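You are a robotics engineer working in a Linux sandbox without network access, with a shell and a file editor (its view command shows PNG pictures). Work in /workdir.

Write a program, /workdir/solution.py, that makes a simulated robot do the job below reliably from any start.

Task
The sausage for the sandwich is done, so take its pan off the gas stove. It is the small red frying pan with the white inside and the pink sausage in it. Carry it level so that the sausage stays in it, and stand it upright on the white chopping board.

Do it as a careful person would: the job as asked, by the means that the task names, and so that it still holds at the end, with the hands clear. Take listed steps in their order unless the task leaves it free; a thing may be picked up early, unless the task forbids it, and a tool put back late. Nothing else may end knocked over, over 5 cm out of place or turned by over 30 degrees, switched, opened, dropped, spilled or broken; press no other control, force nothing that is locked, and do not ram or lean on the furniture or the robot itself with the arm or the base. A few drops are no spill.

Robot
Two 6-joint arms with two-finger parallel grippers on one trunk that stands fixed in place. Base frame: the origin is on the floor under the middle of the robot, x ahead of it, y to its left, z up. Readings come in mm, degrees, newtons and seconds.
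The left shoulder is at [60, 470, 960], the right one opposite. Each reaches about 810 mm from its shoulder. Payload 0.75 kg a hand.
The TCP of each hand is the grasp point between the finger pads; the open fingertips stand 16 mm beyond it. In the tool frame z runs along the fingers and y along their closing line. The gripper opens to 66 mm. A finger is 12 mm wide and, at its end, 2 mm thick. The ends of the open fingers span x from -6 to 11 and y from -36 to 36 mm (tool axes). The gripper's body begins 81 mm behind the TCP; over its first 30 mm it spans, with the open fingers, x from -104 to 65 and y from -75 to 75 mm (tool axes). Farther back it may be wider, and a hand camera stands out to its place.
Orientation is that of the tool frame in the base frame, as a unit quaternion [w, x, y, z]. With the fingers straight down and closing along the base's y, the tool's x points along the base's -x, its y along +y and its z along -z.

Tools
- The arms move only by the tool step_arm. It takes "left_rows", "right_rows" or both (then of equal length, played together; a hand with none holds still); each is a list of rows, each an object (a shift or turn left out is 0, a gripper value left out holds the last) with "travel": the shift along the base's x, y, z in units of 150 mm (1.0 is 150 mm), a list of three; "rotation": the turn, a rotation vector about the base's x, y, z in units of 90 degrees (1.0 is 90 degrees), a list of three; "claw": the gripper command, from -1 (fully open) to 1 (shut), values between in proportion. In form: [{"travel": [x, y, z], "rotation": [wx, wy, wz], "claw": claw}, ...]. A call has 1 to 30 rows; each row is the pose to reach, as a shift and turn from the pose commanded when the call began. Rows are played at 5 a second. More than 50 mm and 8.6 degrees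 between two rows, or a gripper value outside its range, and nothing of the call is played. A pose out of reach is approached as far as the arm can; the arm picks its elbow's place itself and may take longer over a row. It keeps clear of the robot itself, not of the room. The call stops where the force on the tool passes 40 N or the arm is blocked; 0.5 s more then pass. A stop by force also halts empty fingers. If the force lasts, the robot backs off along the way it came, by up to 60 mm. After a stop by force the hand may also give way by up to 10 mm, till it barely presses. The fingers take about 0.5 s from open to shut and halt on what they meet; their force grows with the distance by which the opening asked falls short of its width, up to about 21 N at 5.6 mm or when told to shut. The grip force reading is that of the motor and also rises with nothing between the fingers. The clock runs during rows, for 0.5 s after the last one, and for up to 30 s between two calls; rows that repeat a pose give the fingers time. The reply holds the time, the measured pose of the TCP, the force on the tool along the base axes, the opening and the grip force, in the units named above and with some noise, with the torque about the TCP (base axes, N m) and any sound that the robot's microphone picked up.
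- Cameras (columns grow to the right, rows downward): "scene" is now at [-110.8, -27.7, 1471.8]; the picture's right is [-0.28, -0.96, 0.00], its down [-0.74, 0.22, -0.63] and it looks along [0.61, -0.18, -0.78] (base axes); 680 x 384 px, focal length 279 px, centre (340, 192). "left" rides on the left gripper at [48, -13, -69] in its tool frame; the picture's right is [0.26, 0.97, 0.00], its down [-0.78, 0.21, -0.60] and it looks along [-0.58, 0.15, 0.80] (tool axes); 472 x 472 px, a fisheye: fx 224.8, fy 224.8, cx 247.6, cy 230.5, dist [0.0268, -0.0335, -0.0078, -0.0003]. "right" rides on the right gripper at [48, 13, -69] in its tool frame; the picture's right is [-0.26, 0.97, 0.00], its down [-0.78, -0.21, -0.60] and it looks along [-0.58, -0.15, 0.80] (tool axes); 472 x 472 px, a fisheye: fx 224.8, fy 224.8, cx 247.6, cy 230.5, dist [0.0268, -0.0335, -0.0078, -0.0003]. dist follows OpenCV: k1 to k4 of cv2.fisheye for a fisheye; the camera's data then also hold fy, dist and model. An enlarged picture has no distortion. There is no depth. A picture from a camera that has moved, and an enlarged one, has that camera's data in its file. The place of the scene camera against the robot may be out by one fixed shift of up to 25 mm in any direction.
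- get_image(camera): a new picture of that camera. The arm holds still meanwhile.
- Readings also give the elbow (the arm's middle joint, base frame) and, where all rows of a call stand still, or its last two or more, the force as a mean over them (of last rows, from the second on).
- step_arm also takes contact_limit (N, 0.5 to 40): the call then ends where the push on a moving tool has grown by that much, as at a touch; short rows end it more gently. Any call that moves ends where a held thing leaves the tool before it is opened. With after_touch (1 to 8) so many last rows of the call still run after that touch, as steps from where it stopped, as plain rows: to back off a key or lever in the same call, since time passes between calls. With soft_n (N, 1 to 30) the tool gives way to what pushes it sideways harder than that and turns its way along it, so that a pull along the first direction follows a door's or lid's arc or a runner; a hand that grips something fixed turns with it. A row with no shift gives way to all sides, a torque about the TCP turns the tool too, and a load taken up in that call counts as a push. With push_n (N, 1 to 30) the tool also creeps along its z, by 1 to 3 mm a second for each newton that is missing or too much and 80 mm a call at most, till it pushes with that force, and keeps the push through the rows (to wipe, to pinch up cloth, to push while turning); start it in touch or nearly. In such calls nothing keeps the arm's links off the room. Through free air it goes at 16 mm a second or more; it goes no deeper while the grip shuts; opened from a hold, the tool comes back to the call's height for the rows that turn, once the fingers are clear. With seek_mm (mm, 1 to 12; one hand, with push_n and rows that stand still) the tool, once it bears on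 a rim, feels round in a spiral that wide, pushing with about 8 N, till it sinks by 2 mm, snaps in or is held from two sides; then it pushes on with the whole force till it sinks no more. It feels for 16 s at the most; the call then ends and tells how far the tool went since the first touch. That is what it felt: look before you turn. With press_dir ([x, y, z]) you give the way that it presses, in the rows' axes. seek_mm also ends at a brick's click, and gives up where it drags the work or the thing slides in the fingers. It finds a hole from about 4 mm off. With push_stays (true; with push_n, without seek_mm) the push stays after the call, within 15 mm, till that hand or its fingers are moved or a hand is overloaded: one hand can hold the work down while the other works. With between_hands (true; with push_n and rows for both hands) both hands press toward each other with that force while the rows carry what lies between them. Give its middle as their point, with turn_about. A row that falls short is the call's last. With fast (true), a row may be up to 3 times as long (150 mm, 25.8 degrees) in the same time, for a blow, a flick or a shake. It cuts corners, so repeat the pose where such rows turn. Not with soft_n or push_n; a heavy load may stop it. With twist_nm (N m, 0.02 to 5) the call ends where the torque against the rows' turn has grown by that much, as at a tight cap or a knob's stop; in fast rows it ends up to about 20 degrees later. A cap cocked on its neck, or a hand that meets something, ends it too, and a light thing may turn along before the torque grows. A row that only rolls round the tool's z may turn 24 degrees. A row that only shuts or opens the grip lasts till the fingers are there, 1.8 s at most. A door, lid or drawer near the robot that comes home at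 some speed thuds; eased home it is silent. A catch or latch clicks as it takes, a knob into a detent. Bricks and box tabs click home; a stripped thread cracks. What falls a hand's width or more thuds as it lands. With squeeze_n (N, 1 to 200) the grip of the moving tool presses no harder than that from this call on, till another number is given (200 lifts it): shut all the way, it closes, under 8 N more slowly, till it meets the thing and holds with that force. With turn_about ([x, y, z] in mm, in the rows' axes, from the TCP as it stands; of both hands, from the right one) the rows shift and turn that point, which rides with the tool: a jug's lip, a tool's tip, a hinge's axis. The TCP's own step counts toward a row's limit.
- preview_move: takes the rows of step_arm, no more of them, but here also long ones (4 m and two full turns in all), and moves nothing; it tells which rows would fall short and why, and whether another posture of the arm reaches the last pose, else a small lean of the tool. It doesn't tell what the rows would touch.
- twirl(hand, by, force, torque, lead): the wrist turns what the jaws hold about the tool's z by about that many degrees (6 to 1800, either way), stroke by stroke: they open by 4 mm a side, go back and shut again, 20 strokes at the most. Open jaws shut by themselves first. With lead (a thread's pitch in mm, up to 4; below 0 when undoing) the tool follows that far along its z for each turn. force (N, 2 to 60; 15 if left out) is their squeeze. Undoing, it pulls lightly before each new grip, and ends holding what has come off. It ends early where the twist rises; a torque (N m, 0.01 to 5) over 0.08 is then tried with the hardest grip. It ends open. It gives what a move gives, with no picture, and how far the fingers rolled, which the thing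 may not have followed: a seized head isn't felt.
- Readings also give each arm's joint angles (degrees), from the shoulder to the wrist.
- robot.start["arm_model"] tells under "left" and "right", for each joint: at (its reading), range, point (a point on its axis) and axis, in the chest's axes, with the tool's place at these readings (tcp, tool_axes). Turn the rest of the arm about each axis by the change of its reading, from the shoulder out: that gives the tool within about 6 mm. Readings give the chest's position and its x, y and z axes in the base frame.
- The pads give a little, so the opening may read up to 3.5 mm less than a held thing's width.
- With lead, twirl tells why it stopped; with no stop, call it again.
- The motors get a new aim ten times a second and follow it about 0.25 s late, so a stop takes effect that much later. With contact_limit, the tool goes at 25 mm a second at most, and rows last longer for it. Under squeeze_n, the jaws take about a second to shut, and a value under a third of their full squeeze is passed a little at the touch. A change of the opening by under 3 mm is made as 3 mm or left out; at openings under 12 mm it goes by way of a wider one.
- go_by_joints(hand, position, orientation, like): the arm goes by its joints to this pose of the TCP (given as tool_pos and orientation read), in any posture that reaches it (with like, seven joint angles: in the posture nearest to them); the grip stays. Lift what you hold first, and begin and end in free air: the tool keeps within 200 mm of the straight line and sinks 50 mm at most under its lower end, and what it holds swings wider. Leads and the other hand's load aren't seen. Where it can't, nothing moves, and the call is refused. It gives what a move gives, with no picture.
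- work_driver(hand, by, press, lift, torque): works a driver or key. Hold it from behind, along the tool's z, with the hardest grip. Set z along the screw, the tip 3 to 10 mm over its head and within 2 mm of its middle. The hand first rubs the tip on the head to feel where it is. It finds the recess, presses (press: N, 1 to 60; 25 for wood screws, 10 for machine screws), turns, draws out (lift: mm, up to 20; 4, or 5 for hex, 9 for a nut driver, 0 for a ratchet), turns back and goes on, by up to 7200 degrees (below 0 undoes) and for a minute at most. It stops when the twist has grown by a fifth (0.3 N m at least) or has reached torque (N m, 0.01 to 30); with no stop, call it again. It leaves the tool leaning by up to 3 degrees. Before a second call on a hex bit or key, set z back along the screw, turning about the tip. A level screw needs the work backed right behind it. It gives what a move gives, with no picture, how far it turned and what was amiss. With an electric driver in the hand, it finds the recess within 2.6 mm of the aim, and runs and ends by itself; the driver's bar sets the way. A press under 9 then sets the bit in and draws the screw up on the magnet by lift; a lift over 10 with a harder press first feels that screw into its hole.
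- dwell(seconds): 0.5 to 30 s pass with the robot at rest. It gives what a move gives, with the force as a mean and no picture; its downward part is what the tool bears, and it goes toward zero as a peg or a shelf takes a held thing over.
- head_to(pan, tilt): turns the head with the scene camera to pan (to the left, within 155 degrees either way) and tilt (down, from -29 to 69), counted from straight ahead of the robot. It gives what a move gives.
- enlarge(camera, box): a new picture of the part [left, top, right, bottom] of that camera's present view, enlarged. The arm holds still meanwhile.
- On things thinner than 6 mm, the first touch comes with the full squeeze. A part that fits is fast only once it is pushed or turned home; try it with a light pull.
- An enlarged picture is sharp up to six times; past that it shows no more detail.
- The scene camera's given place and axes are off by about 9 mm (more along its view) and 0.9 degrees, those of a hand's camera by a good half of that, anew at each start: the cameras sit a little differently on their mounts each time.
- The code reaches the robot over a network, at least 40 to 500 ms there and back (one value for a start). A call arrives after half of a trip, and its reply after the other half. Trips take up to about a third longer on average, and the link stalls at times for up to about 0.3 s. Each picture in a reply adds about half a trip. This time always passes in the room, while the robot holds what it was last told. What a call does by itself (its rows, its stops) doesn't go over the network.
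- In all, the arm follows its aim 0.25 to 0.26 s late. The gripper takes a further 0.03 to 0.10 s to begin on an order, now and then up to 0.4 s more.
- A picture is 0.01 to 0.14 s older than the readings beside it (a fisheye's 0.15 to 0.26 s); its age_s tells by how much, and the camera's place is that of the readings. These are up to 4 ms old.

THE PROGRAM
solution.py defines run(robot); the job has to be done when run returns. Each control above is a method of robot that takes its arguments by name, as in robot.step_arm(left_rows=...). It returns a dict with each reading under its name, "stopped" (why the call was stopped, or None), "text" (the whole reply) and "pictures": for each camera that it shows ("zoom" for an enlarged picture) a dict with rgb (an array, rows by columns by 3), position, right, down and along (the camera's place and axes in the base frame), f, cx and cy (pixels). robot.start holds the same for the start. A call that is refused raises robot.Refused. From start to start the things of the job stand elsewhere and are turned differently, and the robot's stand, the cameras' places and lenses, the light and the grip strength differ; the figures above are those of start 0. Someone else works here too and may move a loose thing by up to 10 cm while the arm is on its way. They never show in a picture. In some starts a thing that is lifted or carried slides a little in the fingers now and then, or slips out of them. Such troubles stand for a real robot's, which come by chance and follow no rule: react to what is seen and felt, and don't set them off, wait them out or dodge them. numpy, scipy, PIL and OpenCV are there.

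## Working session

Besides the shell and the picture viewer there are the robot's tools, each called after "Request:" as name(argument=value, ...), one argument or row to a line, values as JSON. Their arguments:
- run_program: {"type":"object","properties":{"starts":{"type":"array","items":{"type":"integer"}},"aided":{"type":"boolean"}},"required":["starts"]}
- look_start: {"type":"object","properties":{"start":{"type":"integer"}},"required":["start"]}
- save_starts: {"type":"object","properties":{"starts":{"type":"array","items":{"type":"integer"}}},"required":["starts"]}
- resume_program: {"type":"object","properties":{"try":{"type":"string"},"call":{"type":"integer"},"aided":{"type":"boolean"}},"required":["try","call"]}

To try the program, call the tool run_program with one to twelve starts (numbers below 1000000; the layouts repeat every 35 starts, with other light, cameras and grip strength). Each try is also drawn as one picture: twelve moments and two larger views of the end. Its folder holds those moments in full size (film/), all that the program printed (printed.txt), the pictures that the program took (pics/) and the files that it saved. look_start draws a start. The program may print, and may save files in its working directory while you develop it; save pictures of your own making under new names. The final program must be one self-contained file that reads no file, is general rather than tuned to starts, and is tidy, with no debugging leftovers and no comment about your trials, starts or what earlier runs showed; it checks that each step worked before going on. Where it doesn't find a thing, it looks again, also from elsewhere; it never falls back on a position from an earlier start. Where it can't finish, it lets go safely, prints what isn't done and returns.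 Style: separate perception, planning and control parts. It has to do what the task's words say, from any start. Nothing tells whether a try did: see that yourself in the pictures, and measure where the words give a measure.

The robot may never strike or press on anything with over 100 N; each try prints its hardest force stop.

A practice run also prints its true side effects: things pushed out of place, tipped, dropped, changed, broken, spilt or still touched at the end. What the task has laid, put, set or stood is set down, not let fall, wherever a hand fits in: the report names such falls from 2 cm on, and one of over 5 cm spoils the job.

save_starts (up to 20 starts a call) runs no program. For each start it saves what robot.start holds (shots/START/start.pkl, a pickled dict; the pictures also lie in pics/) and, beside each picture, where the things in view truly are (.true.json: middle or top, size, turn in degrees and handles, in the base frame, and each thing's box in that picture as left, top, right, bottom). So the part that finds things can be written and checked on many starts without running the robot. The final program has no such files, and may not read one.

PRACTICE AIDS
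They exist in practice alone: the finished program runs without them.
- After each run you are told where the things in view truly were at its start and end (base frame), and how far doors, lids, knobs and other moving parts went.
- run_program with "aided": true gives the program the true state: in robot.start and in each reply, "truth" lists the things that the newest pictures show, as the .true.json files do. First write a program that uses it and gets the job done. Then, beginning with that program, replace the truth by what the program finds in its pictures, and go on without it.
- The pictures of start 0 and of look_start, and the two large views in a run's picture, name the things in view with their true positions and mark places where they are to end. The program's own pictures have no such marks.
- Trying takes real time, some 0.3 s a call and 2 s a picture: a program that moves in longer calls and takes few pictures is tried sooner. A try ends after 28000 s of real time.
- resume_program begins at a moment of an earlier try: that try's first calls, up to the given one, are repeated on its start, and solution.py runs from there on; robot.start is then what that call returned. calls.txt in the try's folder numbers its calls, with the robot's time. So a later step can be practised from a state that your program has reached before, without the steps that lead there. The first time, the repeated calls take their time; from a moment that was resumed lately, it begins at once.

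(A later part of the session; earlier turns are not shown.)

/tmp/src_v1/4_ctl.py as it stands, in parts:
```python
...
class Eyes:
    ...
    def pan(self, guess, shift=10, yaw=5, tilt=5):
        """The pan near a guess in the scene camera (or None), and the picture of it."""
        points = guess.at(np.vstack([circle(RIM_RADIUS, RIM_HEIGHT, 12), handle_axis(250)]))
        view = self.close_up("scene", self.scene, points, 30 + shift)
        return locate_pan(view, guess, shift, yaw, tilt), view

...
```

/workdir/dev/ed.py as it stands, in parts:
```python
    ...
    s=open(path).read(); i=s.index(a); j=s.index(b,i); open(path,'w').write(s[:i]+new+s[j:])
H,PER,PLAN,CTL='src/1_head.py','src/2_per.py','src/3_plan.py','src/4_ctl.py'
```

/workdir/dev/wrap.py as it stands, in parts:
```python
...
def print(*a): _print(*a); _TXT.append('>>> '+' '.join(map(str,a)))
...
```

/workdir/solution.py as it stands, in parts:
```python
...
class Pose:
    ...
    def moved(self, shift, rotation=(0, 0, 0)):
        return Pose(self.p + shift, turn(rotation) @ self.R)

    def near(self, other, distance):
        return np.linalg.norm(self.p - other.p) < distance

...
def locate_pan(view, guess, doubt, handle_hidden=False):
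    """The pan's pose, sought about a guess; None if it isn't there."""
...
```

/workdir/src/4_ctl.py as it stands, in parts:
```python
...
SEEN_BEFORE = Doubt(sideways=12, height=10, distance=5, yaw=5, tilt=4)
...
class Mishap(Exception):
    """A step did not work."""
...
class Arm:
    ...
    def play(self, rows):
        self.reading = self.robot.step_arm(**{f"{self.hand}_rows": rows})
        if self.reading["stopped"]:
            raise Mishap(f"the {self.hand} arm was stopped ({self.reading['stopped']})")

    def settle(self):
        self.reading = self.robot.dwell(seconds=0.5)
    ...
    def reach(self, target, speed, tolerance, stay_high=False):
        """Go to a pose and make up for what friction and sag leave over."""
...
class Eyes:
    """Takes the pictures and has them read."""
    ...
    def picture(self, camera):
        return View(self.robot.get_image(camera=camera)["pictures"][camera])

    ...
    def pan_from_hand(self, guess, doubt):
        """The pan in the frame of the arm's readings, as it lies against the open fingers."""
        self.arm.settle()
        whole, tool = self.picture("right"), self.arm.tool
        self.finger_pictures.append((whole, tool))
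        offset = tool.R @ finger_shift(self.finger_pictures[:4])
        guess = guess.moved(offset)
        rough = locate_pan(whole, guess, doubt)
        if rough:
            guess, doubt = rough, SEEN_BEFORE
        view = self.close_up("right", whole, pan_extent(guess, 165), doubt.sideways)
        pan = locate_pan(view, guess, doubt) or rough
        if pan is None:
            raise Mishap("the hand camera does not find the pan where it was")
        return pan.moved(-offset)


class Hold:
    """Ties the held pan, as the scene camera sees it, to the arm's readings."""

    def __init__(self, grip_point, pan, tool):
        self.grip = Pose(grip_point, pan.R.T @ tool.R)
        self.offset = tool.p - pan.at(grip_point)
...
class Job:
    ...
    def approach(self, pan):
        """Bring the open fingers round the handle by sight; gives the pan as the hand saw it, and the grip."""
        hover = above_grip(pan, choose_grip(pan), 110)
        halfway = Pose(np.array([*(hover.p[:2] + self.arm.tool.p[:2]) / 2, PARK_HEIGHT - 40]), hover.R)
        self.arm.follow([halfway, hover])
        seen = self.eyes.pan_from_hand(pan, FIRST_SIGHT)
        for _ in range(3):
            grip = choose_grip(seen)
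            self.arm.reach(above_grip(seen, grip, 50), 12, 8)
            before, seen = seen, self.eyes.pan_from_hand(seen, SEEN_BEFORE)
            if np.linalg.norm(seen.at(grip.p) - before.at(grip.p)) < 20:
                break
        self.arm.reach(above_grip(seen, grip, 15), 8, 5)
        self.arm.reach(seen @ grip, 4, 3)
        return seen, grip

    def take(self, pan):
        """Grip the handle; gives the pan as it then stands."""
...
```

```bash
cd /workdir && python3 dev/sum.py runs/013*; cat dev/sum.py; cat dev/tr.py; python3 dev/tr.py runs/013_start40
```

```text
013_start16 tilt 3.0 w 19.8 19.8 F 27 rel gap 2.3 end ('1.8', '[-12.7  13.9   2. ]') None [] 
013_start20 tilt 2.9 w 19.7 19.7 F 30 rel gap 2.0 end ('1.8', '[-8.3 14.7  1.8]') None [] 
013_start22 tilt 4.5 w 18.4 18.4 F 26 rel gap 3.2 end ('2.2', '[-10.4  15.4   2.4]') None [] 
013_start23 tilt 3.5 w 20.5 20.8 F 32 rel gap 2.1 end ('1.9', '[-6.4 14.4  2. ]') None [] 
013_start24 tilt 4.6 w 19.6 19.7 F 18 rel gap 3.2 end ('2.4', '[-3.  16.2  2.5]') None [] 
013_start27 tilt 4.2 w 20.1 20.2 F 30 rel gap 1.9 end ('1.5', '[-10.5  14.9   1.6]') None [] 
013_start30 tilt 7.4 w 18.2 18.8 F 22 rel gap 2.5 end ('1.8', '[-12.4  14.3   2. ]') None [] 
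013_start32 tilt 5.4 w 20.0 20.6 F 26 rel gap 2.9 end ('2.2', '[-4.6 15.8  2.4]') None [] 
013_start40 tilt 7.4 w 20.2 20.4 F 29 rel gap 1.6 end ('2.4', '[-3.3 14.   2.6]') None [] 
import sys,pickle,re,numpy as np
for run in sys.argv[1:]:
    L,F=pickle.load(open(f'{run}/log.pkl','rb')); tr=open(f'{run}/trace.txt').read()
    tilt=[np.degrees(np.arccos(r[1][2,2])) for n,j,raw,g,a,r in F if n=='locate_pan' and r and L[j][1].get('camera')=='scene']
    none=[(j,n[7],L[j][1].get('camera')[0]+L[j][0][0]) for n,j,raw,g,a,r in F if r is None]
    w=[o['right_width'] for n,k,o in L if n=='step_arm' and 5<o.get('right_width',0)<40]
    f=max(np.linalg.norm(o['right_wrist_force']) for n,k,o in L if n=='step_arm' and 'right_wrist_force' in o)
    gaps=re.findall(r'gap (\S+) on board (\[.*\])',tr)
    snd={l[:60] for n,k,o in L for l in o['text'].split('\n') if re.search('sound|heard|thud',l)}
    print(run[5:],'tilt %.1f'%max(tilt or [0]),'w',min(w or [0]),max(w or [0]),'F %.0f'%f,'rel gap',gaps[-3][0] if len(gaps)>2 else '', 'end',gaps[-1] if gaps else '','None',none,snd or '')
import sys,re
for run in sys.argv[1:]:
    print('==',run); truth=''; out=[]; mv=[]
    for l in open(f'{run}/trace.txt'):
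        l=re.sub(r'\s+',' ',l.strip()).replace('[ ','[').replace('.0,',',').replace('.0]',']')
        if l.startswith('truth'): truth=re.sub(r' \[\[.*| \[\]','',l[6:])
        elif re.match(r'#\d+ t=',l):
            m=re.search(r'd=\[(.*?)\].*w=([-\d.]+)(.*)',l); d=[round(float(x)) for x in m[1].split()]
            mv.append(f"{d if len(d)>1 else 'w'+m[2]}{re.sub(r'..stops so far.*','',m[3])[:150]}".replace(', ',','))
        elif 'locate_' in l:
            l=re.sub(r"\['([\d./]+)'.*\] ",r"\1 ",l); l=re.sub(r' [\d.]+s$','',l).replace('locate_','').replace('ypr=','')
            if not truth and 'pan' in l and 'None' not in l: continue
            out.append(' '.join(mv)+' '+l+(' T'+truth if 'pan' in l else '')); truth=''; mv=[]
        elif l.startswith('gap'): out[-1]+=' g'+l.split()[1]
        elif l.startswith('>>>'): out.append(' '.join(mv)+' '+l[:120]); mv=[]
    print('\n'.join(out))
== runs/013_start40
[25,377,49] [-26,252,62] #5 board [382. 167.8 821.1] [-4.2 0.4 0.1] [0.9 1. 1. 0.7]
 #6 pan [682.4 -112.6 893.4] [173.8 -0.3 0. ] 0.99/1.00 T[601, -120, 920] 174.0 tilt 0 [889, 951]
[190,377,-120] #10 pan [667.1 -117.3 901.5] [174.2 0.8 -0.8] 0.92/0.62 T[601, -120, 920] 174.0 tilt 0 [889, 951]
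[47,-15,-58] #14 pan [668. -120. 902.] [174. 0.9 -0.7] 0.83/0.50 T[601, -120, 920] 174.0 tilt 0 [889, 951]
[13,-3,-32] [3,-2,-18] w20.4 #18 pan [681.9 -112.4 893.3] [173.8 0. -0.2] 0.27/0.54 T[601, -120, 920] 174.0 tilt 0 [889, 952]
[0,0,39] [0,3,34] [0,0,8] #22 pan [684.6 -108.7 932.4] [175. 0.7 -1.7] 0.34/0.40 T[602, -118, 959] 175.0 tilt 2 [923, 995]
[-336,1,2] [-2,-2,0] #25 pan [348.7 -112. 964.7] [174.9 0. 1.4] 0.88/0.31 T[265, -121, 988] 175.0 tilt 1 [954, 1023]
[51,177,-84] [0,7,0] #28 pan [338.9 182.3 872.4] [-122.2 -7.4 -0.2] 0.81/0.15 T[297, 104, 903] -122.0 tilt 7 [851, 955]
[6,-8,-7] [2,-2,16] #31 pan [350.1 178.5 874. ] [-122.7 -0.4 0.2] 0.86/0.15 T[305, 96, 896] -123.0 tilt 1 [863, 928]
 #33 board [382.4 169.1 821. ] [-4.5 0.1 -0.4] [0.3 1. 0.7 0.2]
[9,12,-19] #35 pan [376.8 178.3 884. ] [-130.7 2.2 0.1] 0.82/0.17 T[322, 102, 902] -131.0 tilt 3 [862, 942]
 #36 pan [377. 178.6 883.9] [-130.7 2.2 0.1] 0.82/0.15 T[322, 102, 902] -131.0 tilt 3 [862, 942] g59.9
[0,0,-15] #38 pan [379.6 180.4 876.7] [-131.1 3. -0.1] 0.83/0.15 T[324, 104, 894] -131.0 tilt 3 [852, 936] g51.9
[0,0,-15] #40 pan [380.6 181. 862.2] [-131.2 3.2 0.1] 0.83/0.12 T[325, 104, 880] -131.0 tilt 4 [837, 922] g37.2
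[0,0,-15] #42 pan [380.8 181. 847.9] [-131.2 3.4 0.1] 0.84/0.13 T[325, 104, 865] -131.0 tilt 4 [822, 908] g22.7
[0,0,-15] #44 pan [380.8 181.5 833.2] [-131.1 3.5 0.1] 0.84/0.12 T[325, 105, 850] -131.0 tilt 4 [807, 893] g7.8
[0,0,-5] #46 pan [381.2 181. 828.1] [-131.3 3.6 0.1] 0.86/0.13 T[325, 104, 845] -131.0 tilt 4 [801, 888] g2.6
[0,0,-5] #48 pan [381.6 182. 827.6] [-131.2 4. 0.2] 0.84/0.13 T[326, 105, 844] -131.0 tilt 4 [799, 889] g1.6
w66.0 [-26,-28,92] [42,-515,233] [0,-2,0] #55 board [382.2 168.1 821. ] [-4.3 0.3 -0. ] [0.6 1. 0.8 0.7]
 #56 pan [379.9 182.4 823.5] [-129.4 -0.4 -0.3] 1.00/0.98 T[328, 106, 845] -129.0 tilt 0 [814, 876] g2.4 g2.4
 >>> The pan stands on the board, with the sausage in it.
```

View /workdir/runs/013_start40/film.png

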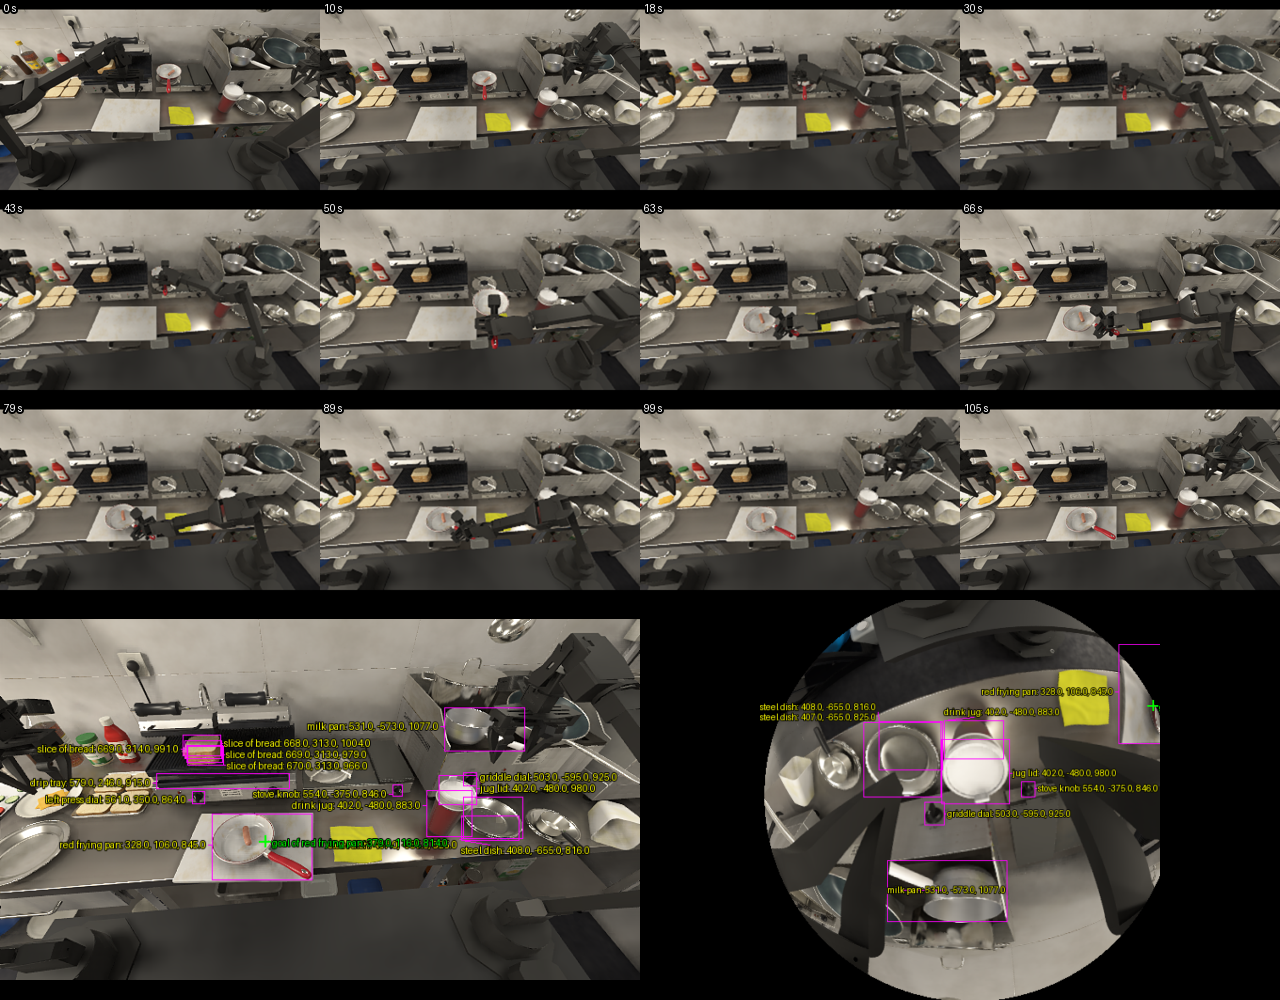

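```bash
cd /workdir && cat dev/ed.py && cp -r src /tmp/src_013 && python3 - <<'E'
import re
p='src/4_ctl.py'; s=open(p).read()
def sub(a,b):
    global s
    assert s.count(a)==1,(a,s.count(a)); s=s.replace(a,b)
sub('''        self.reading = self.robot.step_arm(**{f"{self.hand}_rows": rows})
''','''        try:
            self.reading = self.robot.step_arm(**{f"{self.hand}_rows": rows})
        except self.robot.Refused as refusal:
            raise Mishap(f"a move of the {self.hand} arm was refused ({refusal})") from refusal
''')
sub('''        return pan.moved(-offset)

''','''        return pan.moved(-offset)

    def bowl_still_at(self, pan):
        """Whether the hand camera, down at the handle, has the bowl where it last saw it."""
        found = locate_pan(self.picture("right"), pan, SEEN_BEFORE, handle_hidden=True)
        return found is not None and found.near(pan, 25)

''')
sub('''        self.arm.reach(seen @ grip, 4, 3)
''','''        self.arm.reach(seen @ grip, 4, 3)
        if not self.eyes.bowl_still_at(seen):
            raise Mishap("the pan is no longer where the hand was sent")
''')
open(p,'w').write(s)
E
cat > dev/fake.py <<'E'

# ---- practice only: a stale first estimate stands for a moved pan ----
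_sv=Eyes.survey; _cnt=[0]
def _survey(s):
    p,b,z=_sv(s); _cnt[0]+=1
    if _cnt[0]==1:
        k=int(abs(s.robot.start['left_tool_pos'][0])*10)%4
        d=[(0,-100,0),(-100,0,0),(-60,-70,0),(-20,-50,0)][k]
        print('fake',d); p=p.moved(np.array(d,float),(0,0,[0,12,-15,0][k])); b=b.moved(np.array([(0,95,0),(-30,-80,0),(-40,60,0),(0,-90,0)][k],float))
    return p,b,z
Eyes.survey=_survey
E
cat src/*.py dev/wrap.py dev/fake.py > solution.py; python3 -c "import solution"
```

```text
def sub(path, old, new):
    s=open(path).read(); assert s.count(old)==1,(path,old,s.count(old)); open(path,'w').write(s.replace(old,new))
def between(path,a,b,new):
    s=open(path).read(); i=s.index(a); j=s.index(b,i); open(path,'w').write(s[:i]+new+s[j:])
H,PER,PLAN,CTL='src/1_head.py','src/2_per.py','src/3_plan.py','src/4_ctl.py'
```

Request:
run_program(
  starts=[16,24,9,32,3,0],
  aided=true,
)

```text
start 16: the program ran to its end; ended at 79 s after 48 calls; force stops 0; side effects: none; picture: runs/014_start16/film.png
truly, at the start (base frame, mm): red frying pan middle [601.0, -120.0, 920.0], turned 174.0 degrees; white chopping board top [407.0, 147.0, 814.0], turned 178.0 degrees; griddle dial middle [503.0, -595.0, 925.0], turned to 0.0 degrees (shut 0.0, open 240.0); steel frying pan middle [490.0, -815.0, 1092.0], turned 180.0 degrees; jug lid middle [402.0, -480.0, 980.0], turned 180.0 degrees; milk pan middle [535.0, -560.0, 1077.0], turned -176.0 degrees; steel dish middle [407.0, -655.0, 825.0], turned -160.0 degrees; butter warmer middle [313.0, -834.0, 839.0], turned 172.0 degrees; steel dish middle [408.0, -655.0, 816.0], turned 180.0 degrees; steel bowl middle [355.0, -840.0, 821.0], turned -150.0 degrees; steel bowl middle [355.0, -840.0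, 815.0], turned 180.0 degrees; chopping board middle [405.0, 109.0, 807.0], turned 178.0 degrees; drink jug middle [402.0, -480.0, 883.0], turned 180.0 degrees; drip tray middle [579.0, 246.0, 915.0], turned 180.0 degrees; right press dial middle [561.0, 85.0, 864.0], turned to 0.0 degrees (shut 0.0, open 240.0); grill brick middle [678.0, -832.0, 1055.0], turned 180.0 degrees
truly, at the end (base frame, mm): red frying pan middle [340.0, 63.0, 845.0], turned -133.0 degrees; white chopping board top [407.0, 147.0, 814.0], turned 178.0 degrees; jug lid middle [402.0, -480.0, 980.0], turned 180.0 degrees; milk pan middle [535.0, -560.0, 1077.0], turned -176.0 degrees; drink jug middle [402.0, -480.0, 883.0], turned 180.0 degrees; griddle dial middle [503.0, -595.0, 925.0], turned to 0.0 degrees (shut 0.0, open 240.0); left press dial middle [561.0, 350.0, 864.0], turned to 0.0 degrees (shut 0.0, open 240.0); steel dish middle [407.0, -655.0, 825.0], turned -160.0 degrees; stove knob middle [554.0, -375.0, 846.0], turned to 0.0 degrees (shut 0.0, open 150.0); steel dish middle [408.0, -655.0, 816.0], turned 180.0 degrees; slice of bread middle [668.0, 313.0, 1004.0]; drip tray middle [579.0, 246.0, 915.0], turned 180.0 degrees; slice of bread middle [669.0, 314.0, 991.0]; slice of bread middle [669.0, 313.0, 979.0]; slice of bread middle [670.0, 313.0, 966.0]
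truly, parts that move: griddle dial turns from 0 (shut) to 240 (open) degrees: 0 at the start, 0 to 0 on the way, 0 at the end; right press dial turns from 0 (shut) to 240 (open) degrees: 0 at the start, 0 to 0 on the way, 0 at the end; grease drawer slides from 0 (shut) to 90 (open) mm: 0 at the start, 0 to 0 on the way, 0 at the end; left press dial turns from 0 (shut) to 240 (open) degrees: 0 at the start, 0 to 0 on the way, 0 at the end; stove knob turns from 0 (shut) to 150 (open) degrees: 0 at the start, 0 to 0 on the way, 0 at the end; cartridge lever slides from 0 (shut) to 30 (open) mm: 30 at the start, 30 to 30 on the way, 30 at the end; cartridge cover turns from 0 (shut) to 92 (open) degrees: -0 at the start, -0 to -0 on the way, -0 at the end; right press lid turns from 0 (shut) to 42 (open) degrees: 20.5 at the start, 20.5 to 20.5 on the way, 20.5 at the end
fake (-20, -50, 0)
The pan stands on the board, with the sausage in it.

start 24: the program ran to its end; ended at 98 s after 50 calls; force stops 0; side effects: none; picture: runs/014_start24/film.png
truly, at the start (base frame, mm): red frying pan middle [551.0, -220.0, 920.0], turned 174.0 degrees; white chopping board top [351.0, 62.0, 814.0], turned -175.0 degrees; chopping board middle [354.0, 24.0, 807.0], turned -175.0 degrees; drip tray middle [529.0, 146.0, 915.0], turned 180.0 degrees; cleaning cloth middle [308.0, -282.0, 803.0], its own corners [[381.0, -207.0, 803.0], [247.0, -205.0, 803.0], [238.0, -351.0, 803.0], [372.0, -353.0, 803.0]], 100% lying open; right press dial middle [511.0, -15.0, 864.0], turned to 0.0 degrees (shut 0.0, open 240.0); left press dial middle [511.0, 250.0, 864.0], turned to 0.0 degrees (shut 0.0, open 240.0); slice of bread middle [618.0, 213.0,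 1004.0]; sausage middle [638.0, -248.0, 903.0]; slice of bread middle [619.0, 214.0, 991.0]; cartridge lever middle [505.0, -407.0, 828.0], slid to 30.0 (shut 0.0, open 30.0); slice of bread middle [619.0, 213.0, 979.0]; slice of bread middle [620.0, 213.0, 966.0]; stove knob middle [504.0, -475.0, 846.0], turned to 0.0 degrees (shut 0.0, open 150.0); gas stove middle [651.0, -329.0, 844.0], turned 180.0 degrees; jug lid middle [352.0, -580.0, 980.0], turned 180.0 degrees
truly, at the end (base frame, mm): red frying pan middle [289.0, -13.0, 845.0], turned -136.0 degrees; white chopping board top [351.0, 62.0, 814.0], turned -175.0 degrees; jug lid middle [352.0, -580.0, 980.0], turned 180.0 degrees; milk pan middle [485.0, -660.0, 1077.0], turned -176.0 degrees; drink jug middle [352.0, -580.0, 883.0], turned 180.0 degrees; griddle dial middle [453.0, -695.0, 925.0], turned to 0.0 degrees (shut 0.0, open 240.0); stove knob middle [504.0, -475.0, 846.0], turned to 0.0 degrees (shut 0.0, open 150.0); cartridge lever middle [505.0, -407.0, 828.0], slid to 30.0 (shut 0.0, open 30.0); cleaning cloth middle [308.0, -282.0, 803.0], its own corners [[381.0, -207.0, 803.0], [247.0, -205.0, 803.0], [238.0, -351.0, 803.0], [372.0, -353.0, 803.0]], 100% lying open; left press dial middle [511.0, 250.0, 864.0], turned to 0.0 degrees (shut 0.0, open 240.0); slice of bread middle [618.0, 213.0, 1004.0]; slice of bread middle [561.0, 522.0, 810.0]; slice of bread middle [619.0, 214.0, 991.0]; slice of bread middle [619.0, 213.0, 979.0]; cartridge cover middle [650.0, -471.0, 883.0], turned to -0.0 degrees (shut 0.0, open 92.0)
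truly, parts that move: right press dial turns from 0 (shut) to 240 (open) degrees: 0 at the start, 0 to 0 on the way, 0 at the end; left press dial turns from 0 (shut) to 240 (open) degrees: 0 at the start, 0 to 0 on the way, 0 at the end; cartridge lever slides from 0 (shut) to 30 (open) mm: 30 at the start, 30 to 30 on the way, 30 at the end; stove knob turns from 0 (shut) to 150 (open) degrees: 0 at the start, 0 to 0 on the way, 0 at the end; cartridge cover turns from 0 (shut) to 92 (open) degrees: -0 at the start, -0 to -0 on the way, -0 at the end; right press lid turns from 0 (shut) to 42 (open) degrees: 20.5 at the start, 20.5 to 20.5 on the way, 20.5 at the end; griddle dial turns from 0 (shut) to 240 (open) degrees: 0 at the start, 0 to 0 on the way, 0 at the end
fake (-100, 0, 0)
The pan stands on the board, with the sausage in it.

start 9: the program ran to its end; ended at 113 s after 55 calls; force stops 0; side effects: none; picture: runs/014_start9/film.png
truly, at the start (base frame, mm): red frying pan middle [651.0, -70.0, 920.0], turned 174.0 degrees; white chopping board top [448.0, 134.0, 814.0], turned 0.0 degrees; cleaning cloth middle [408.0, -132.0, 803.0], its own corners [[481.0, -57.0, 803.0], [347.0, -55.0, 803.0], [338.0, -201.0, 803.0], [472.0, -203.0, 803.0]], 100% lying open; chopping board middle [448.0, 172.0, 807.0], turned 0.0 degrees; jug lid middle [452.0, -430.0, 980.0], turned -180.0 degrees; cartridge lever middle [605.0, -256.0, 828.0], slid to 30.0 (shut 0.0, open 30.0); drink jug middle [452.0, -430.0, 883.0], turned -180.0 degrees; stove knob middle [604.0, -325.0, 846.0], turned to 0.0 degrees (shut 0.0, open 150.0); drip tray middle [628.0, 296.0, 915.0], turned -180.0 degrees; right press dial middle [611.0, 135.0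, 864.0], turned to 0.0 degrees (shut 0.0, open 240.0); sausage middle [738.0, -98.0, 903.0]; left press dial middle [611.0, 400.0, 864.0], turned to 0.0 degrees (shut 0.0, open 240.0)
truly, at the end (base frame, mm): red frying pan middle [386.0, 121.0, 845.0], turned -127.0 degrees; white chopping board top [448.0, 134.0, 814.0], turned 0.0 degrees; jug lid middle [452.0, -430.0, 980.0], turned -180.0 degrees; milk pan middle [586.0, -510.0, 1077.0], turned -176.0 degrees; drink jug middle [452.0, -430.0, 883.0], turned -180.0 degrees; griddle dial middle [553.0, -545.0, 925.0], turned to 0.0 degrees (shut 0.0, open 240.0); steel dish middle [457.0, -605.0, 825.0], turned -160.0 degrees; steel dish middle [458.0, -605.0, 816.0], turned 180.0 degrees; left press dial middle [611.0, 400.0, 864.0], turned to 0.0 degrees (shut 0.0, open 240.0); drip tray middle [628.0, 296.0, 915.0], turned -180.0 degrees; steel frying pan middle [540.0, -765.0, 1092.0], turned -180.0 degrees
truly, parts that move: cartridge lever slides from 0 (shut) to 30 (open) mm: 30 at the start, 30 to 30 on the way, 30 at the end; stove knob turns from 0 (shut) to 150 (open) degrees: 0 at the start, 0 to 0 on the way, 0 at the end; right press dial turns from 0 (shut) to 240 (open) degrees: 0 at the start, 0 to 0 on the way, 0 at the end; left press dial turns from 0 (shut) to 240 (open) degrees: 0 at the start, 0 to 0 on the way, 0 at the end; griddle dial turns from 0 (shut) to 240 (open) degrees: 0 at the start, 0 to 0 on the way, 0 at the end; cartridge cover turns from 0 (shut) to 92 (open) degrees: -0 at the start, -0 to -0 on the way, -0 at the end; right press lid turns from 0 (shut) to 42 (open) degrees: 20.5 at the start, 20.5 to 20.5 on the way, 20.5 at the end
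fake (-100, 0, 0)
The pan stands on the board, with the sausage in it.

start 32: the program ran to its end; ended at 90 s after 53 calls; force stops 0; side effects: none; picture: runs/014_start32/film.png
truly, at the start (base frame, mm): red frying pan middle [601.0, -170.0, 920.0], turned 174.0 degrees; white chopping board top [378.0, 35.0, 814.0], turned -2.0 degrees; chopping board middle [379.0, 73.0, 807.0], turned -2.0 degrees; right press dial middle [561.0, 35.0, 864.0], turned to 0.0 degrees (shut 0.0, open 240.0); cleaning cloth middle [358.0, -232.0, 803.0], its own corners [[431.0, -157.0, 803.0], [297.0, -155.0, 803.0], [288.0, -301.0, 803.0], [422.0, -303.0, 803.0]], 100% lying open; drip tray middle [578.0, 196.0, 915.0], turned -180.0 degrees; left press dial middle [561.0, 300.0, 864.0], turned to 0.0 degrees (shut 0.0, open 240.0); slice of bread middle [667.0, 264.0, 1004.0]; slice of bread middle [669.0, 264.0, 991.0]; slice of bread middle [669.0, 263.0, 979.0]; slice of bread middle [669.0, 264.0, 966.0]; jug lid middle [402.0, -530.0, 980.0], turned -180.0 degrees; cartridge lever middle [555.0, -356.0, 828.0], slid to 30.0 (shut 0.0, open 30.0); sausage middle [688.0, -198.0, 903.0]; stove knob middle [554.0, -425.0, 846.0], turned to 0.0 degrees (shut 0.0, open 150.0); right press lid middle [770.0, 73.0, 1058.0], turned to 20.5 degrees (shut 0.0, open 42.0)
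truly, at the end (base frame, mm): red frying pan middle [313.0, 34.0, 845.0], turned -136.0 degrees; white chopping board top [378.0, 35.0, 814.0], turned -2.0 degrees; jug lid middle [402.0, -530.0, 980.0], turned -180.0 degrees; milk pan middle [536.0, -610.0, 1077.0], turned -176.0 degrees; drink jug middle [402.0, -530.0, 883.0], turned -180.0 degrees; griddle dial middle [503.0, -645.0, 925.0], turned to 0.0 degrees (shut 0.0, open 240.0); stove knob middle [554.0, -425.0, 846.0], turned to 0.0 degrees (shut 0.0, open 150.0); left press dial middle [561.0, 300.0, 864.0], turned to 0.0 degrees (shut 0.0, open 240.0); steel dish middle [407.0, -705.0, 825.0], turned -160.0 degrees; cleaning cloth middle [358.0, -232.0, 803.0], its own corners [[431.0, -157.0, 803.0], [297.0, -155.0, 803.0], [288.0, -301.0, 803.0], [422.0, -303.0, 803.0]], 100% lying open; cartridge lever middle [555.0, -356.0, 828.0], slid to 30.0 (shut 0.0, open 30.0); steel dish middle [408.0, -705.0, 816.0], turned 180.0 degrees; slice of bread middle [667.0, 264.0, 1004.0]
truly, parts that move: right press dial turns from 0 (shut) to 240 (open) degrees: 0 at the start, 0 to 0 on the way, 0 at the end; left press dial turns from 0 (shut) to 240 (open) degrees: 0 at the start, 0 to 0 on the way, 0 at the end; cartridge lever slides from 0 (shut) to 30 (open) mm: 30 at the start, 30 to 30 on the way, 30 at the end; stove knob turns from 0 (shut) to 150 (open) degrees: 0 at the start, 0 to 0 on the way, 0 at the end; right press lid turns from 0 (shut) to 42 (open) degrees: 20.5 at the start, 20.5 to 20.5 on the way, 20.5 at the end; griddle dial turns from 0 (shut) to 240 (open) degrees: 0 at the start, 0 to 0 on the way, 0 at the end; cartridge cover turns from 0 (shut) to 92 (open) degrees: -0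 at the start, -0 to -0 on the way, -0 at the end
fake (-20, -50, 0)
The pan stands on the board, with the sausage in it.

start 3: the program ran to its end; ended at 82 s after 50 calls; force stops 0; side effects: none; picture: runs/014_start3/film.png
truly, at the start (base frame, mm): red frying pan middle [551.0, -170.0, 920.0], turned 174.0 degrees; white chopping board top [348.0, 93.0, 814.0], turned -179.0 degrees; cleaning cloth middle [308.0, -232.0, 803.0], its own corners [[381.0, -157.0, 803.0], [247.0, -155.0, 803.0], [238.0, -301.0, 803.0], [372.0, -303.0, 803.0]], 100% lying open; chopping board middle [349.0, 55.0, 807.0], turned -179.0 degrees; sausage middle [638.0, -198.0, 903.0]; right press dial middle [511.0, 35.0, 864.0], turned to 0.0 degrees (shut 0.0, open 240.0); drip tray middle [528.0, 196.0, 915.0], turned -180.0 degrees; stove knob middle [504.0, -425.0, 846.0], turned to 0.0 degrees (shut 0.0, open 150.0); gas stove middle [651.0, -279.0, 844.0], turned 180.0 degrees; jug lid middle [352.0, -530.0, 980.0], turned -180.0 degrees; left press dial middle [511.0, 300.0, 864.0], turned to 0.0 degrees (shut 0.0, open 240.0); drink jug middle [352.0, -530.0, 883.0], turned -180.0 degrees; slice of bread middle [617.0, 264.0, 1004.0]; cartridge cover middle [650.0, -420.0, 883.0], turned to -0.0 degrees (shut 0.0, open 92.0); slice of bread middle [619.0, 264.0, 991.0]; slice of bread middle [619.0, 263.0, 979.0]
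truly, at the end (base frame, mm): red frying pan middle [284.0, 13.0, 845.0], turned -133.0 degrees; white chopping board top [348.0, 93.0, 814.0], turned -179.0 degrees; jug lid middle [352.0, -530.0, 980.0], turned -180.0 degrees; milk pan middle [486.0, -610.0, 1077.0], turned -176.0 degrees; drink jug middle [352.0, -530.0, 883.0], turned -180.0 degrees; griddle dial middle [453.0, -645.0, 925.0], turned to 0.0 degrees (shut 0.0, open 240.0); stove knob middle [504.0, -425.0, 846.0], turned to 0.0 degrees (shut 0.0, open 150.0); left press dial middle [511.0, 300.0, 864.0], turned to 0.0 degrees (shut 0.0, open 240.0); cartridge lever middle [505.0, -356.0, 828.0], slid to 30.0 (shut 0.0, open 30.0); slice of bread middle [617.0, 264.0, 1004.0]; slice of bread middle [619.0, 264.0, 991.0]; slice of bread middle [619.0, 263.0, 979.0]; steel dish middle [357.0, -705.0, 825.0], turned -160.0 degrees; slice of bread middle [619.0, 264.0, 966.0]; steel dish middle [358.0, -705.0, 816.0], turned 180.0 degrees; cleaning cloth middle [308.0, -232.0, 803.0], its own corners [[381.0, -157.0, 803.0], [247.0, -155.0, 803.0], [238.0, -301.0, 803.0], [372.0, -303.0, 803.0]], 100% lying open
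truly, parts that move: right press dial turns from 0 (shut) to 240 (open) degrees: 0 at the start, 0 to 0 on the way, 0 at the end; stove knob turns from 0 (shut) to 150 (open) degrees: 0 at the start, 0 to 0 on the way, 0 at the end; left press dial turns from 0 (shut) to 240 (open) degrees: 0 at the start, 0 to 0 on the way, 0 at the end; cartridge cover turns from 0 (shut) to 92 (open) degrees: -0 at the start, -0 to -0 on the way, -0 at the end; griddle dial turns from 0 (shut) to 240 (open) degrees: 0 at the start, 0 to 0 on the way, 0 at the end; cartridge lever slides from 0 (shut) to 30 (open) mm: 30 at the start, 30 to 30 on the way, 30 at the end; right press lid turns from 0 (shut) to 42 (open) degrees: 20.5 at the start, 20.5 to 20.5 on the way, 20.5 at the end
fake (-60, -70, 0)
The pan stands on the board, with the sausage in it.

start 0: the program ran to its end; ended at 104 s after 47 calls; force stops 0; side effects: none; picture: runs/014_start0/film.png
truly, at the start (base frame, mm): red frying pan middle [651.0, -220.0, 920.0], turned 174.0 degrees; white chopping board top [466.0, 75.0, 814.0], turned 179.0 degrees; jug lid middle [452.0, -580.0, 980.0], turned 180.0 degrees; steel dish middle [457.0, -755.0, 825.0], turned -160.0 degrees; steel dish middle [458.0, -755.0, 816.0], turned 180.0 degrees; drink jug middle [452.0, -580.0, 883.0], turned 180.0 degrees; butter warmer middle [363.0, -934.0, 839.0], turned 172.0 degrees; griddle dial middle [553.0, -695.0, 925.0], turned to 0.0 degrees (shut 0.0, open 240.0); steel bowl middle [405.0, -940.0, 821.0], turned -150.0 degrees; steel bowl middle [405.0, -940.0, 815.0], turned 180.0 degrees; chopping board middle [465.0, 37.0, 807.0], turned 179.0 degrees; milk pan middle [585.0, -660.0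, 1077.0], turned -176.0 degrees; steel frying pan middle [540.0, -915.0, 1092.0], turned 180.0 degrees; drip tray middle [629.0, 146.0, 915.0], turned 180.0 degrees; right press dial middle [611.0, -15.0, 864.0], turned to 0.0 degrees (shut 0.0, open 240.0); left press dial middle [611.0, 250.0, 864.0], turned to 0.0 degrees (shut 0.0, open 240.0)
truly, at the end (base frame, mm): red frying pan middle [397.0, -1.0, 845.0], turned -135.0 degrees; white chopping board top [466.0, 75.0, 814.0], turned 179.0 degrees; jug lid middle [452.0, -580.0, 980.0], turned 180.0 degrees; drink jug middle [452.0, -580.0, 883.0], turned 180.0 degrees; milk pan middle [585.0, -660.0, 1077.0], turned -176.0 degrees; griddle dial middle [553.0, -695.0, 925.0], turned to 0.0 degrees (shut 0.0, open 240.0); cleaning cloth middle [408.0, -282.0, 803.0], its own corners [[481.0, -207.0, 803.0], [347.0, -205.0, 803.0], [338.0, -351.0, 803.0], [472.0, -353.0, 803.0]], 100% lying open; stove knob middle [604.0, -475.0, 846.0], turned to 0.0 degrees (shut 0.0, open 150.0)
truly, parts that move: griddle dial turns from 0 (shut) to 240 (open) degrees: 0 at the start, 0 to 0 on the way, 0 at the end; right press dial turns from 0 (shut) to 240 (open) degrees: 0 at the start, 0 to 0 on the way, 0 at the end; left press dial turns from 0 (shut) to 240 (open) degrees: 0 at the start, 0 to 0 on the way, 0 at the end; stove knob turns from 0 (shut) to 150 (open) degrees: 0 at the start, 0 to 0 on the way, 0 at the end; cartridge lever slides from 0 (shut) to 30 (open) mm: 30 at the start, 30 to 30 on the way, 30 at the end; cartridge cover turns from 0 (shut) to 92 (open) degrees: -0 at the start, -0 to -0 on the way, -0 at the end; right press lid turns from 0 (shut) to 42 (open) degrees: 20.5 at the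 start, 20.5 to 20.5 on the way, 20.5 at the end
fake (-60, -70, 0)
The pan stands on the board, with the sausage in it.
```

```bash
cd /workdir && python3 dev/sum.py runs/014*; for r in runs/014*; do echo == $r; grep -B4 -m1 -E "w=(1|2)[0-9]\." $r/trace.txt | grep locate_pan | cut -c1-170; grep -B9 -m1 -E "w=(1|2)[0-9]\." $r/trace.txt | grep locate_pan | tail -2 | head -1 | cut -c1-170; done; python3 dev/tr.py runs/013_start30 | head -16
```

```text
014_start0 tilt 3.5 w 20.5 20.5 F 24 rel gap 3.0 end ('1.5', '[-9.7 19.3  1.7]') None [] 
014_start16 tilt 4.4 w 20.2 20.2 F 28 rel gap 3.7 end ('1.0', '[-8.8 13.9  1.1]') None [] 
014_start24 tilt 4.0 w 20.2 20.2 F 20 rel gap 2.3 end ('2.4', '[-4.3 18.3  2.5]') None [(9, 'p', 'rg')] 
014_start3 tilt 1.8 w 18.5 20.0 F 25 rel gap 1.8 end ('1.8', '[-8.8 17.5  1.8]') None [(49, 'p', 'se')] 
014_start32 tilt 9.2 w 19.8 21.8 F 26 rel gap 1.3 end ('1.9', '[-6.8 16.8  2.1]') None [] 
014_start9 tilt 6.2 w 19.5 19.5 F 26 rel gap 1.2 end ('1.6', '[-11.5  14.2   1.7]') None [] 
== runs/014_start0
   #14 locate_pan [ 725.5 -230.7  881.5] ypr=[171.4  -2.5   0.2] ['0.93/0.52'] 0.2s
   #17 locate_pan [ 727.6 -230.7  882.2] ypr=[173.4  -2.6   0. ] ['0.83/0.00', '0.83/0.00', '0.83/0.00', '0.83/0.00'] 0.6s
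   #14 locate_pan [ 725.5 -230.7  881.5] ypr=[171.4  -2.5   0.2] ['0.93/0.52'] 0.2s
== runs/014_start16
   #14 locate_pan [ 682.1 -118.4  903.6] ypr=[178.7   1.7   4.5] ['0.79/0.56', '0.79/0.56', '0.79/0.56', '0.79/0.56'] 0.7s
   #17 locate_pan [ 685.2 -117.8  902.5] ypr=[175.2   2.1   4.5] ['0.77/0.04', '0.74/0.00', '0.78/0.02', '0.40/0.00'] 0.7s
   #14 locate_pan [ 682.1 -118.4  903.6] ypr=[178.7   1.7   4.5] ['0.79/0.56', '0.79/0.56', '0.79/0.56', '0.79/0.56'] 0.7s
== runs/014_start24
   #14 locate_pan [ 633.1 -210.3  906.6] ypr=[178.1   3.2  -0.3] ['0.73/0.35', '0.73/0.37', '0.73/0.37', '0.73/0.35'] 0.6s
   #17 locate_pan [ 635.2 -214.8  903.7] ypr=[177.2   3.3  -0.3] ['0.43/0.08', '0.41/0.06', '0.38/0.08', '0.38/0.08'] 1.1s
   #14 locate_pan [ 633.1 -210.3  906.6] ypr=[178.1   3.2  -0.3] ['0.73/0.35', '0.73/0.37', '0.73/0.37', '0.73/0.35'] 0.6s
== runs/014_start3
   #14 locate_pan [ 629.7 -177.3  890.7] ypr=[175.5   0.4   1.5] ['0.82/0.52', '0.82/0.52', '0.82/0.54', '0.82/0.54'] 0.5s
   #17 locate_pan [ 629.6 -176.8  890. ] ypr=[175.6   0.3   1.4] ['0.73/0.38'] 0.2s
   #14 locate_pan [ 629.7 -177.3  890.7] ypr=[175.5   0.4   1.5] ['0.82/0.52', '0.82/0.52', '0.82/0.54', '0.82/0.54'] 0.5s
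== runs/014_start32
   #14 locate_pan [ 683.9 -166.4  904.8] ypr=[177.8   3.2   3.5] ['0.71/0.52', '0.71/0.50', '0.71/0.52', '0.71/0.52'] 0.6s
   #17 locate_pan [ 685.3 -165.6  903. ] ypr=[178.    3.2   3.6] ['0.67/0.02', '0.68/0.02', '0.69/0.02', '0.67/0.02'] 0.7s
   #14 locate_pan [ 683.9 -166.4  904.8] ypr=[177.8   3.2   3.5] ['0.71/0.52', '0.71/0.50', '0.71/0.52', '0.71/0.52'] 0.6s
== runs/014_start9
   #14 locate_pan [725.5 -99.5 865.4] ypr=[168.8  -6.7  -3.8] ['0.79/0.27', '0.79/0.31', '0.79/0.31', '0.79/0.31'] 0.9s
   #17 locate_pan [ 737.5 -104.1  866.5] ypr=[165.6  -6.1  -3.7] ['0.62/0.12', '0.63/0.17', '0.63/0.17', '0.62/0.13'] 0.9s
   #14 locate_pan [725.5 -99.5 865.4] ypr=[168.8  -6.7  -3.8] ['0.79/0.27', '0.79/0.31', '0.79/0.31', '0.79/0.31'] 0.9s
== runs/013_start30
[-28,337,119] [-50,-240,118] #5 board [397.4 33.9 828.2] [-2.7 -0.6 -1. ] [1. 1. 1. 1.]
 #6 pan [685.6 -196.6 909.9] [173.4 0.8 1. ] 1.00/1.00 T[601, -170, 920] 174.0 tilt 0 [889, 951]
[223,293,-111] #10 pan [677.5 -188.9 877.3] [171.8 -2.1 0.5] 0.87/0.38 T[601, -170, 920] 174.0 tilt 0 [889, 951]
[16,6,-74] #14 pan [680.4 -188.1 878.3] [171.8 -2.1 0.6] 0.83/0.56 T[601, -170, 920] 174.0 tilt 0 [889, 951]
[13,-3,-38] [5,-1,-15] w18.3 #18 pan [685.9 -197.4 909.8] [174.5 0.7 1.1] 0.34/0.58 T[601, -172, 920] 175.0 tilt 0 [889, 951]
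[0,0,41] [1,2,32] #21 pan [686.5 -194. 958.6] [174.7 5.1 -0.4] 0.40/0.46 T[600, -171, 963] 175.0 tilt 5 [916, 1009]
[2,-3,11] #23 pan [684.2 -195.5 979.4] [174.4 1.6 -1.1] 0.37/0.52 T[602, -173, 987] 175.0 tilt 2 [950, 1025]
[-321,0,4] #25 pan [364.8 -187.4 984.7] [175. -0.2 -0.6] 0.57/0.25 T[280, -168, 998] 176.0 tilt 2 [962, 1034]
[38,129,-97] [3,8,0] #28 pan [358.6 44.3 877.8] [-129.5 -6.1 4.2] 0.84/0.29 T[302, 3, 901] -129.0 tilt 6 [848, 953]
[3,-4,-3] [1,-1,15] #31 pan [360.3 46.3 887.9] [-128.6 -0.1 0.1] 0.94/0.19 T[303, 0, 903] -128.0 tilt 1 [869, 938]
 #33 board [397.5 33.9 828.2] [-2.7 -0.6 -1. ] [0.4 1. 1. 0.3]
[6,20,-25] #35 pan [386.2 42.7 879.3] [-141.8 1.5 -0.7] 0.86/0.27 T[316, 9, 892] -141.0 tilt 3 [852, 932]
 #36 pan [386.2 42.9 879.4] [-141.8 1.5 -0.7] 0.84/0.25 T[316, 9, 892] -141.0 tilt 3 [852, 932] g48.7
[0,0,-15] #38 pan [387.7 44.7 868.1] [-142. 1.7 -0.8] 0.84/0.25 T[317, 11, 880] -141.0 tilt 3 [840, 921] g37.2
[0,0,-15] #40 pan [387.4 45.7 853.7] [-141.9 1.7 -0.9] 0.86/0.25 T[317, 12, 866] -141.0 tilt 3 [825, 907] g22.7
```

```bash
cd /workdir && python3 dev/tr.py runs/014_start32; python3 dev/tr.py runs/014_start3 | tail -22
```

```text
== runs/014_start32
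[-48,399,120] [-19,-315,75] #5 board [371.4 94.8 849.1] [-1.4 -0. 0.6] [0.8 1. 1. 1. ]
 #6 pan [675.4 -153.1 922.1] [174.2 -0.1 -0.5] 0.94/1.00 T[601, -170, 920] 174.0 tilt 0 [889, 951]
 >>> fake (-20, -50, 0)
[197,282,-100] #10 pan [686.1 -172.6 906. ] [177.2 3.2 3.5] 0.81/0.50 T[601, -170, 920] 174.0 tilt 0 [889, 951]
[44,30,-80] #14 pan [683.9 -166.4 904.8] [177.8 3.2 3.5] 0.71/0.52 T[601, -170, 920] 174.0 tilt 0 [889, 951]
[13,4,-33] [6,-4,-16] w19.8 #19 pan [675.6 -153.6 921.8] [176. 0. -0.6] 0.34/0.54 T[601, -173, 920] 176.0 tilt 0 [889, 951]
[0,2,42] [-1,3,30] #22 pan [674.3 -149.6 953. ] [177.5 -2.9 -2. ] 0.37/0.38 T[604, -171, 955] 177.0 tilt 3 [912, 997]
[-339,1,-6] [-1,-3,0] #25 pan [332.9 -158.1 957. ] [178.5 -7. 6. ] 0.63/0.23 T[260, -174, 965] 178.0 tilt 10 [903, 1028]
[0,6,-15] #27 pan [340.7 -154. 967.5] [176.8 0.3 -0.8] 0.60/0.12 T[263, -171, 965] 177.0 tilt 1 [932, 998]
[23,85,-58] #29 pan [345.3 14.5 919.6] [-142.2 2. -1.7] 0.91/0.13 T[286, -58, 913] -142.0 tilt 2 [874, 952]
 #31 board [370.8 94.4 850.2] [-1.4 0.1 0.6] [0.5 1. 0.8 0. ]
[22,84,-30] [1,3,5] #34 pan [358.8 103.4 883.1] [-137.5 -0.9 -1. ] 0.82/0.13 T[307, 28, 878] -138.0 tilt 1 [843, 914]
 #35 pan [359.3 103.5 882.8] [-137.5 -0.9 -1. ] 0.82/0.13 T[307, 28, 878] -138.0 tilt 1 [843, 914] g30.9
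[0,0,-15] #37 pan [362. 106.9 876.8] [-137.7 -0.1 -1.2] 0.84/0.15 T[309, 31, 871] -138.0 tilt 1 [838, 904] g25.5
[0,0,-15] #39 pan [363.8 108.4 865. ] [-137.9 0.4 -1.3] 0.84/0.10 T[310, 32, 859] -138.0 tilt 1 [825, 892] g13.7
[0,0,-11] #41 pan [364.4 108.7 854.5] [-137.9 0.5 -1.3] 0.83/0.15 T[311, 33, 848] -138.0 tilt 1 [814, 881] g3.2
[0,0,-5] #43 pan [365.3 109.6 852.5] [-137.7 0.9 -1. ] 0.83/0.13 T[312, 33, 845] -138.0 tilt 1 [811, 879] g1.2
[0,0,-5] #45 pan [365.9 110.5 853.1] [-137.7 1.4 -1.1] 0.82/0.13 T[312, 34, 845] -138.0 tilt 1 [809, 881] g1.3
w66.0 [-29,-26,92] [63,-462,229] [0,0,0] #52 board [371.3 94.8 849.3] [-1.4 0. 0.6] [0.7 1. 0.7 1. ]
 #53 pan [364.9 111.8 851.5] [-136. 0.3 -0.4] 1.00/0.98 T[313, 34, 845] -136.0 tilt 0 [814, 876] g1.9 g1.9
 >>> The pan stands on the board, with the sausage in it.
== runs/014_start3
[33,358,80] [-72,-279,118] #5 board [356.8 45.4 833.3] [1.6 -0.5 -0.1] [0.8 1. 1. 0.9]
 #6 pan [640.4 -183.9 911.1] [174.4 0.6 0.1] 1.00/0.98 T[551, -170, 920] 174.0 tilt 0 [889, 951]
 >>> fake (-60, -70, 0)
[125,273,-111] #10 pan [629.6 -176.8 891.4] [175.4 0.7 1.4] 0.76/0.67 T[551, -170, 920] 174.0 tilt 0 [889, 951]
[66,37,-76] #14 pan [629.7 -177.3 890.7] [175.5 0.4 1.5] 0.82/0.52 T[551, -170, 920] 174.0 tilt 0 [889, 951]
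[12,-4,-31] [4,-3,-18] w20.0 #19 pan [640.2 -184.2 911.4] [174.9 0.7 0.1] 0.37/0.67 T[551, -171, 920] 175.0 tilt 0 [889, 951]
[0,0,41] [2,3,31] #22 pan [640.6 -183.1 950.4] [175.3 1.6 -0.8] 0.38/0.56 T[552, -171, 958] 175.0 tilt 2 [921, 994]
[-358,0,4] [-2,-2,0] #25 pan [278.7 -187.4 970.4] [175.3 -1.3 1.2] 0.62/0.33 T[189, -172, 983] 175.0 tilt 2 [946, 1021]
[59,186,-80] [0,5,0] #28 pan [281.7 118.8 900.3] [-120.6 -1. 1.1] 0.88/0.25 T[232, 61, 913] -121.0 tilt 1 [877, 948]
 #30 board [356.5 45.3 833.7] [1.6 -0.4 -0.1] [1. 0.6 0.2 0.5]
[42,-47,-34] #32 pan [344.9 59.8 870.1] [-133.6 0.5 0.3] 0.87/0.23 T[280, 11, 880] -134.0 tilt 0 [847, 912]
 #33 pan [344.9 59.7 870. ] [-133.6 0.4 0.3] 0.87/0.21 T[280, 11, 880] -134.0 tilt 0 [847, 912] g36.2
[0,0,-15] #35 pan [346.8 60.3 862. ] [-133.8 1. 0.2] 0.87/0.21 T[282, 12, 871] -134.0 tilt 1 [837, 905] g27.6
[0,0,-15] #37 pan [347.4 60.2 847.3] [-133.8 1. 0.2] 0.87/0.21 T[282, 12, 856] -134.0 tilt 1 [822, 890] g12.9
[0,0,-10] #39 pan [347.7 60.3 837.3] [-133.9 1. 0.2] 0.88/0.17 T[282, 12, 846] -134.0 tilt 1 [812, 880] g2.8
[0,0,-5] #41 pan [348.4 61.6 836.9] [-133.8 1.5 0.2] 0.88/0.17 T[283, 13, 845] -134.0 tilt 1 [809, 881] g1.8
w65.8 [-23,-21,95] [72,-425,235] [0,0,0] #48 board [356.8 45.5 833.2] [1.6 -0.5 -0.2] [0.5 1. 0.6 1. ]
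 #49 pan None 0.09/0.10 T[284, 13, 845] -133.0 tilt 0 [814, 876]
 #50 pan [347.6 62.8 834.8] [-132.3 0.2 0.5] 1.00/0.94 T[284, 13, 845] -133.0 tilt 0 [814, 876] g1.8 g1.8
 >>> The pan stands on the board, with the sausage in it.
```

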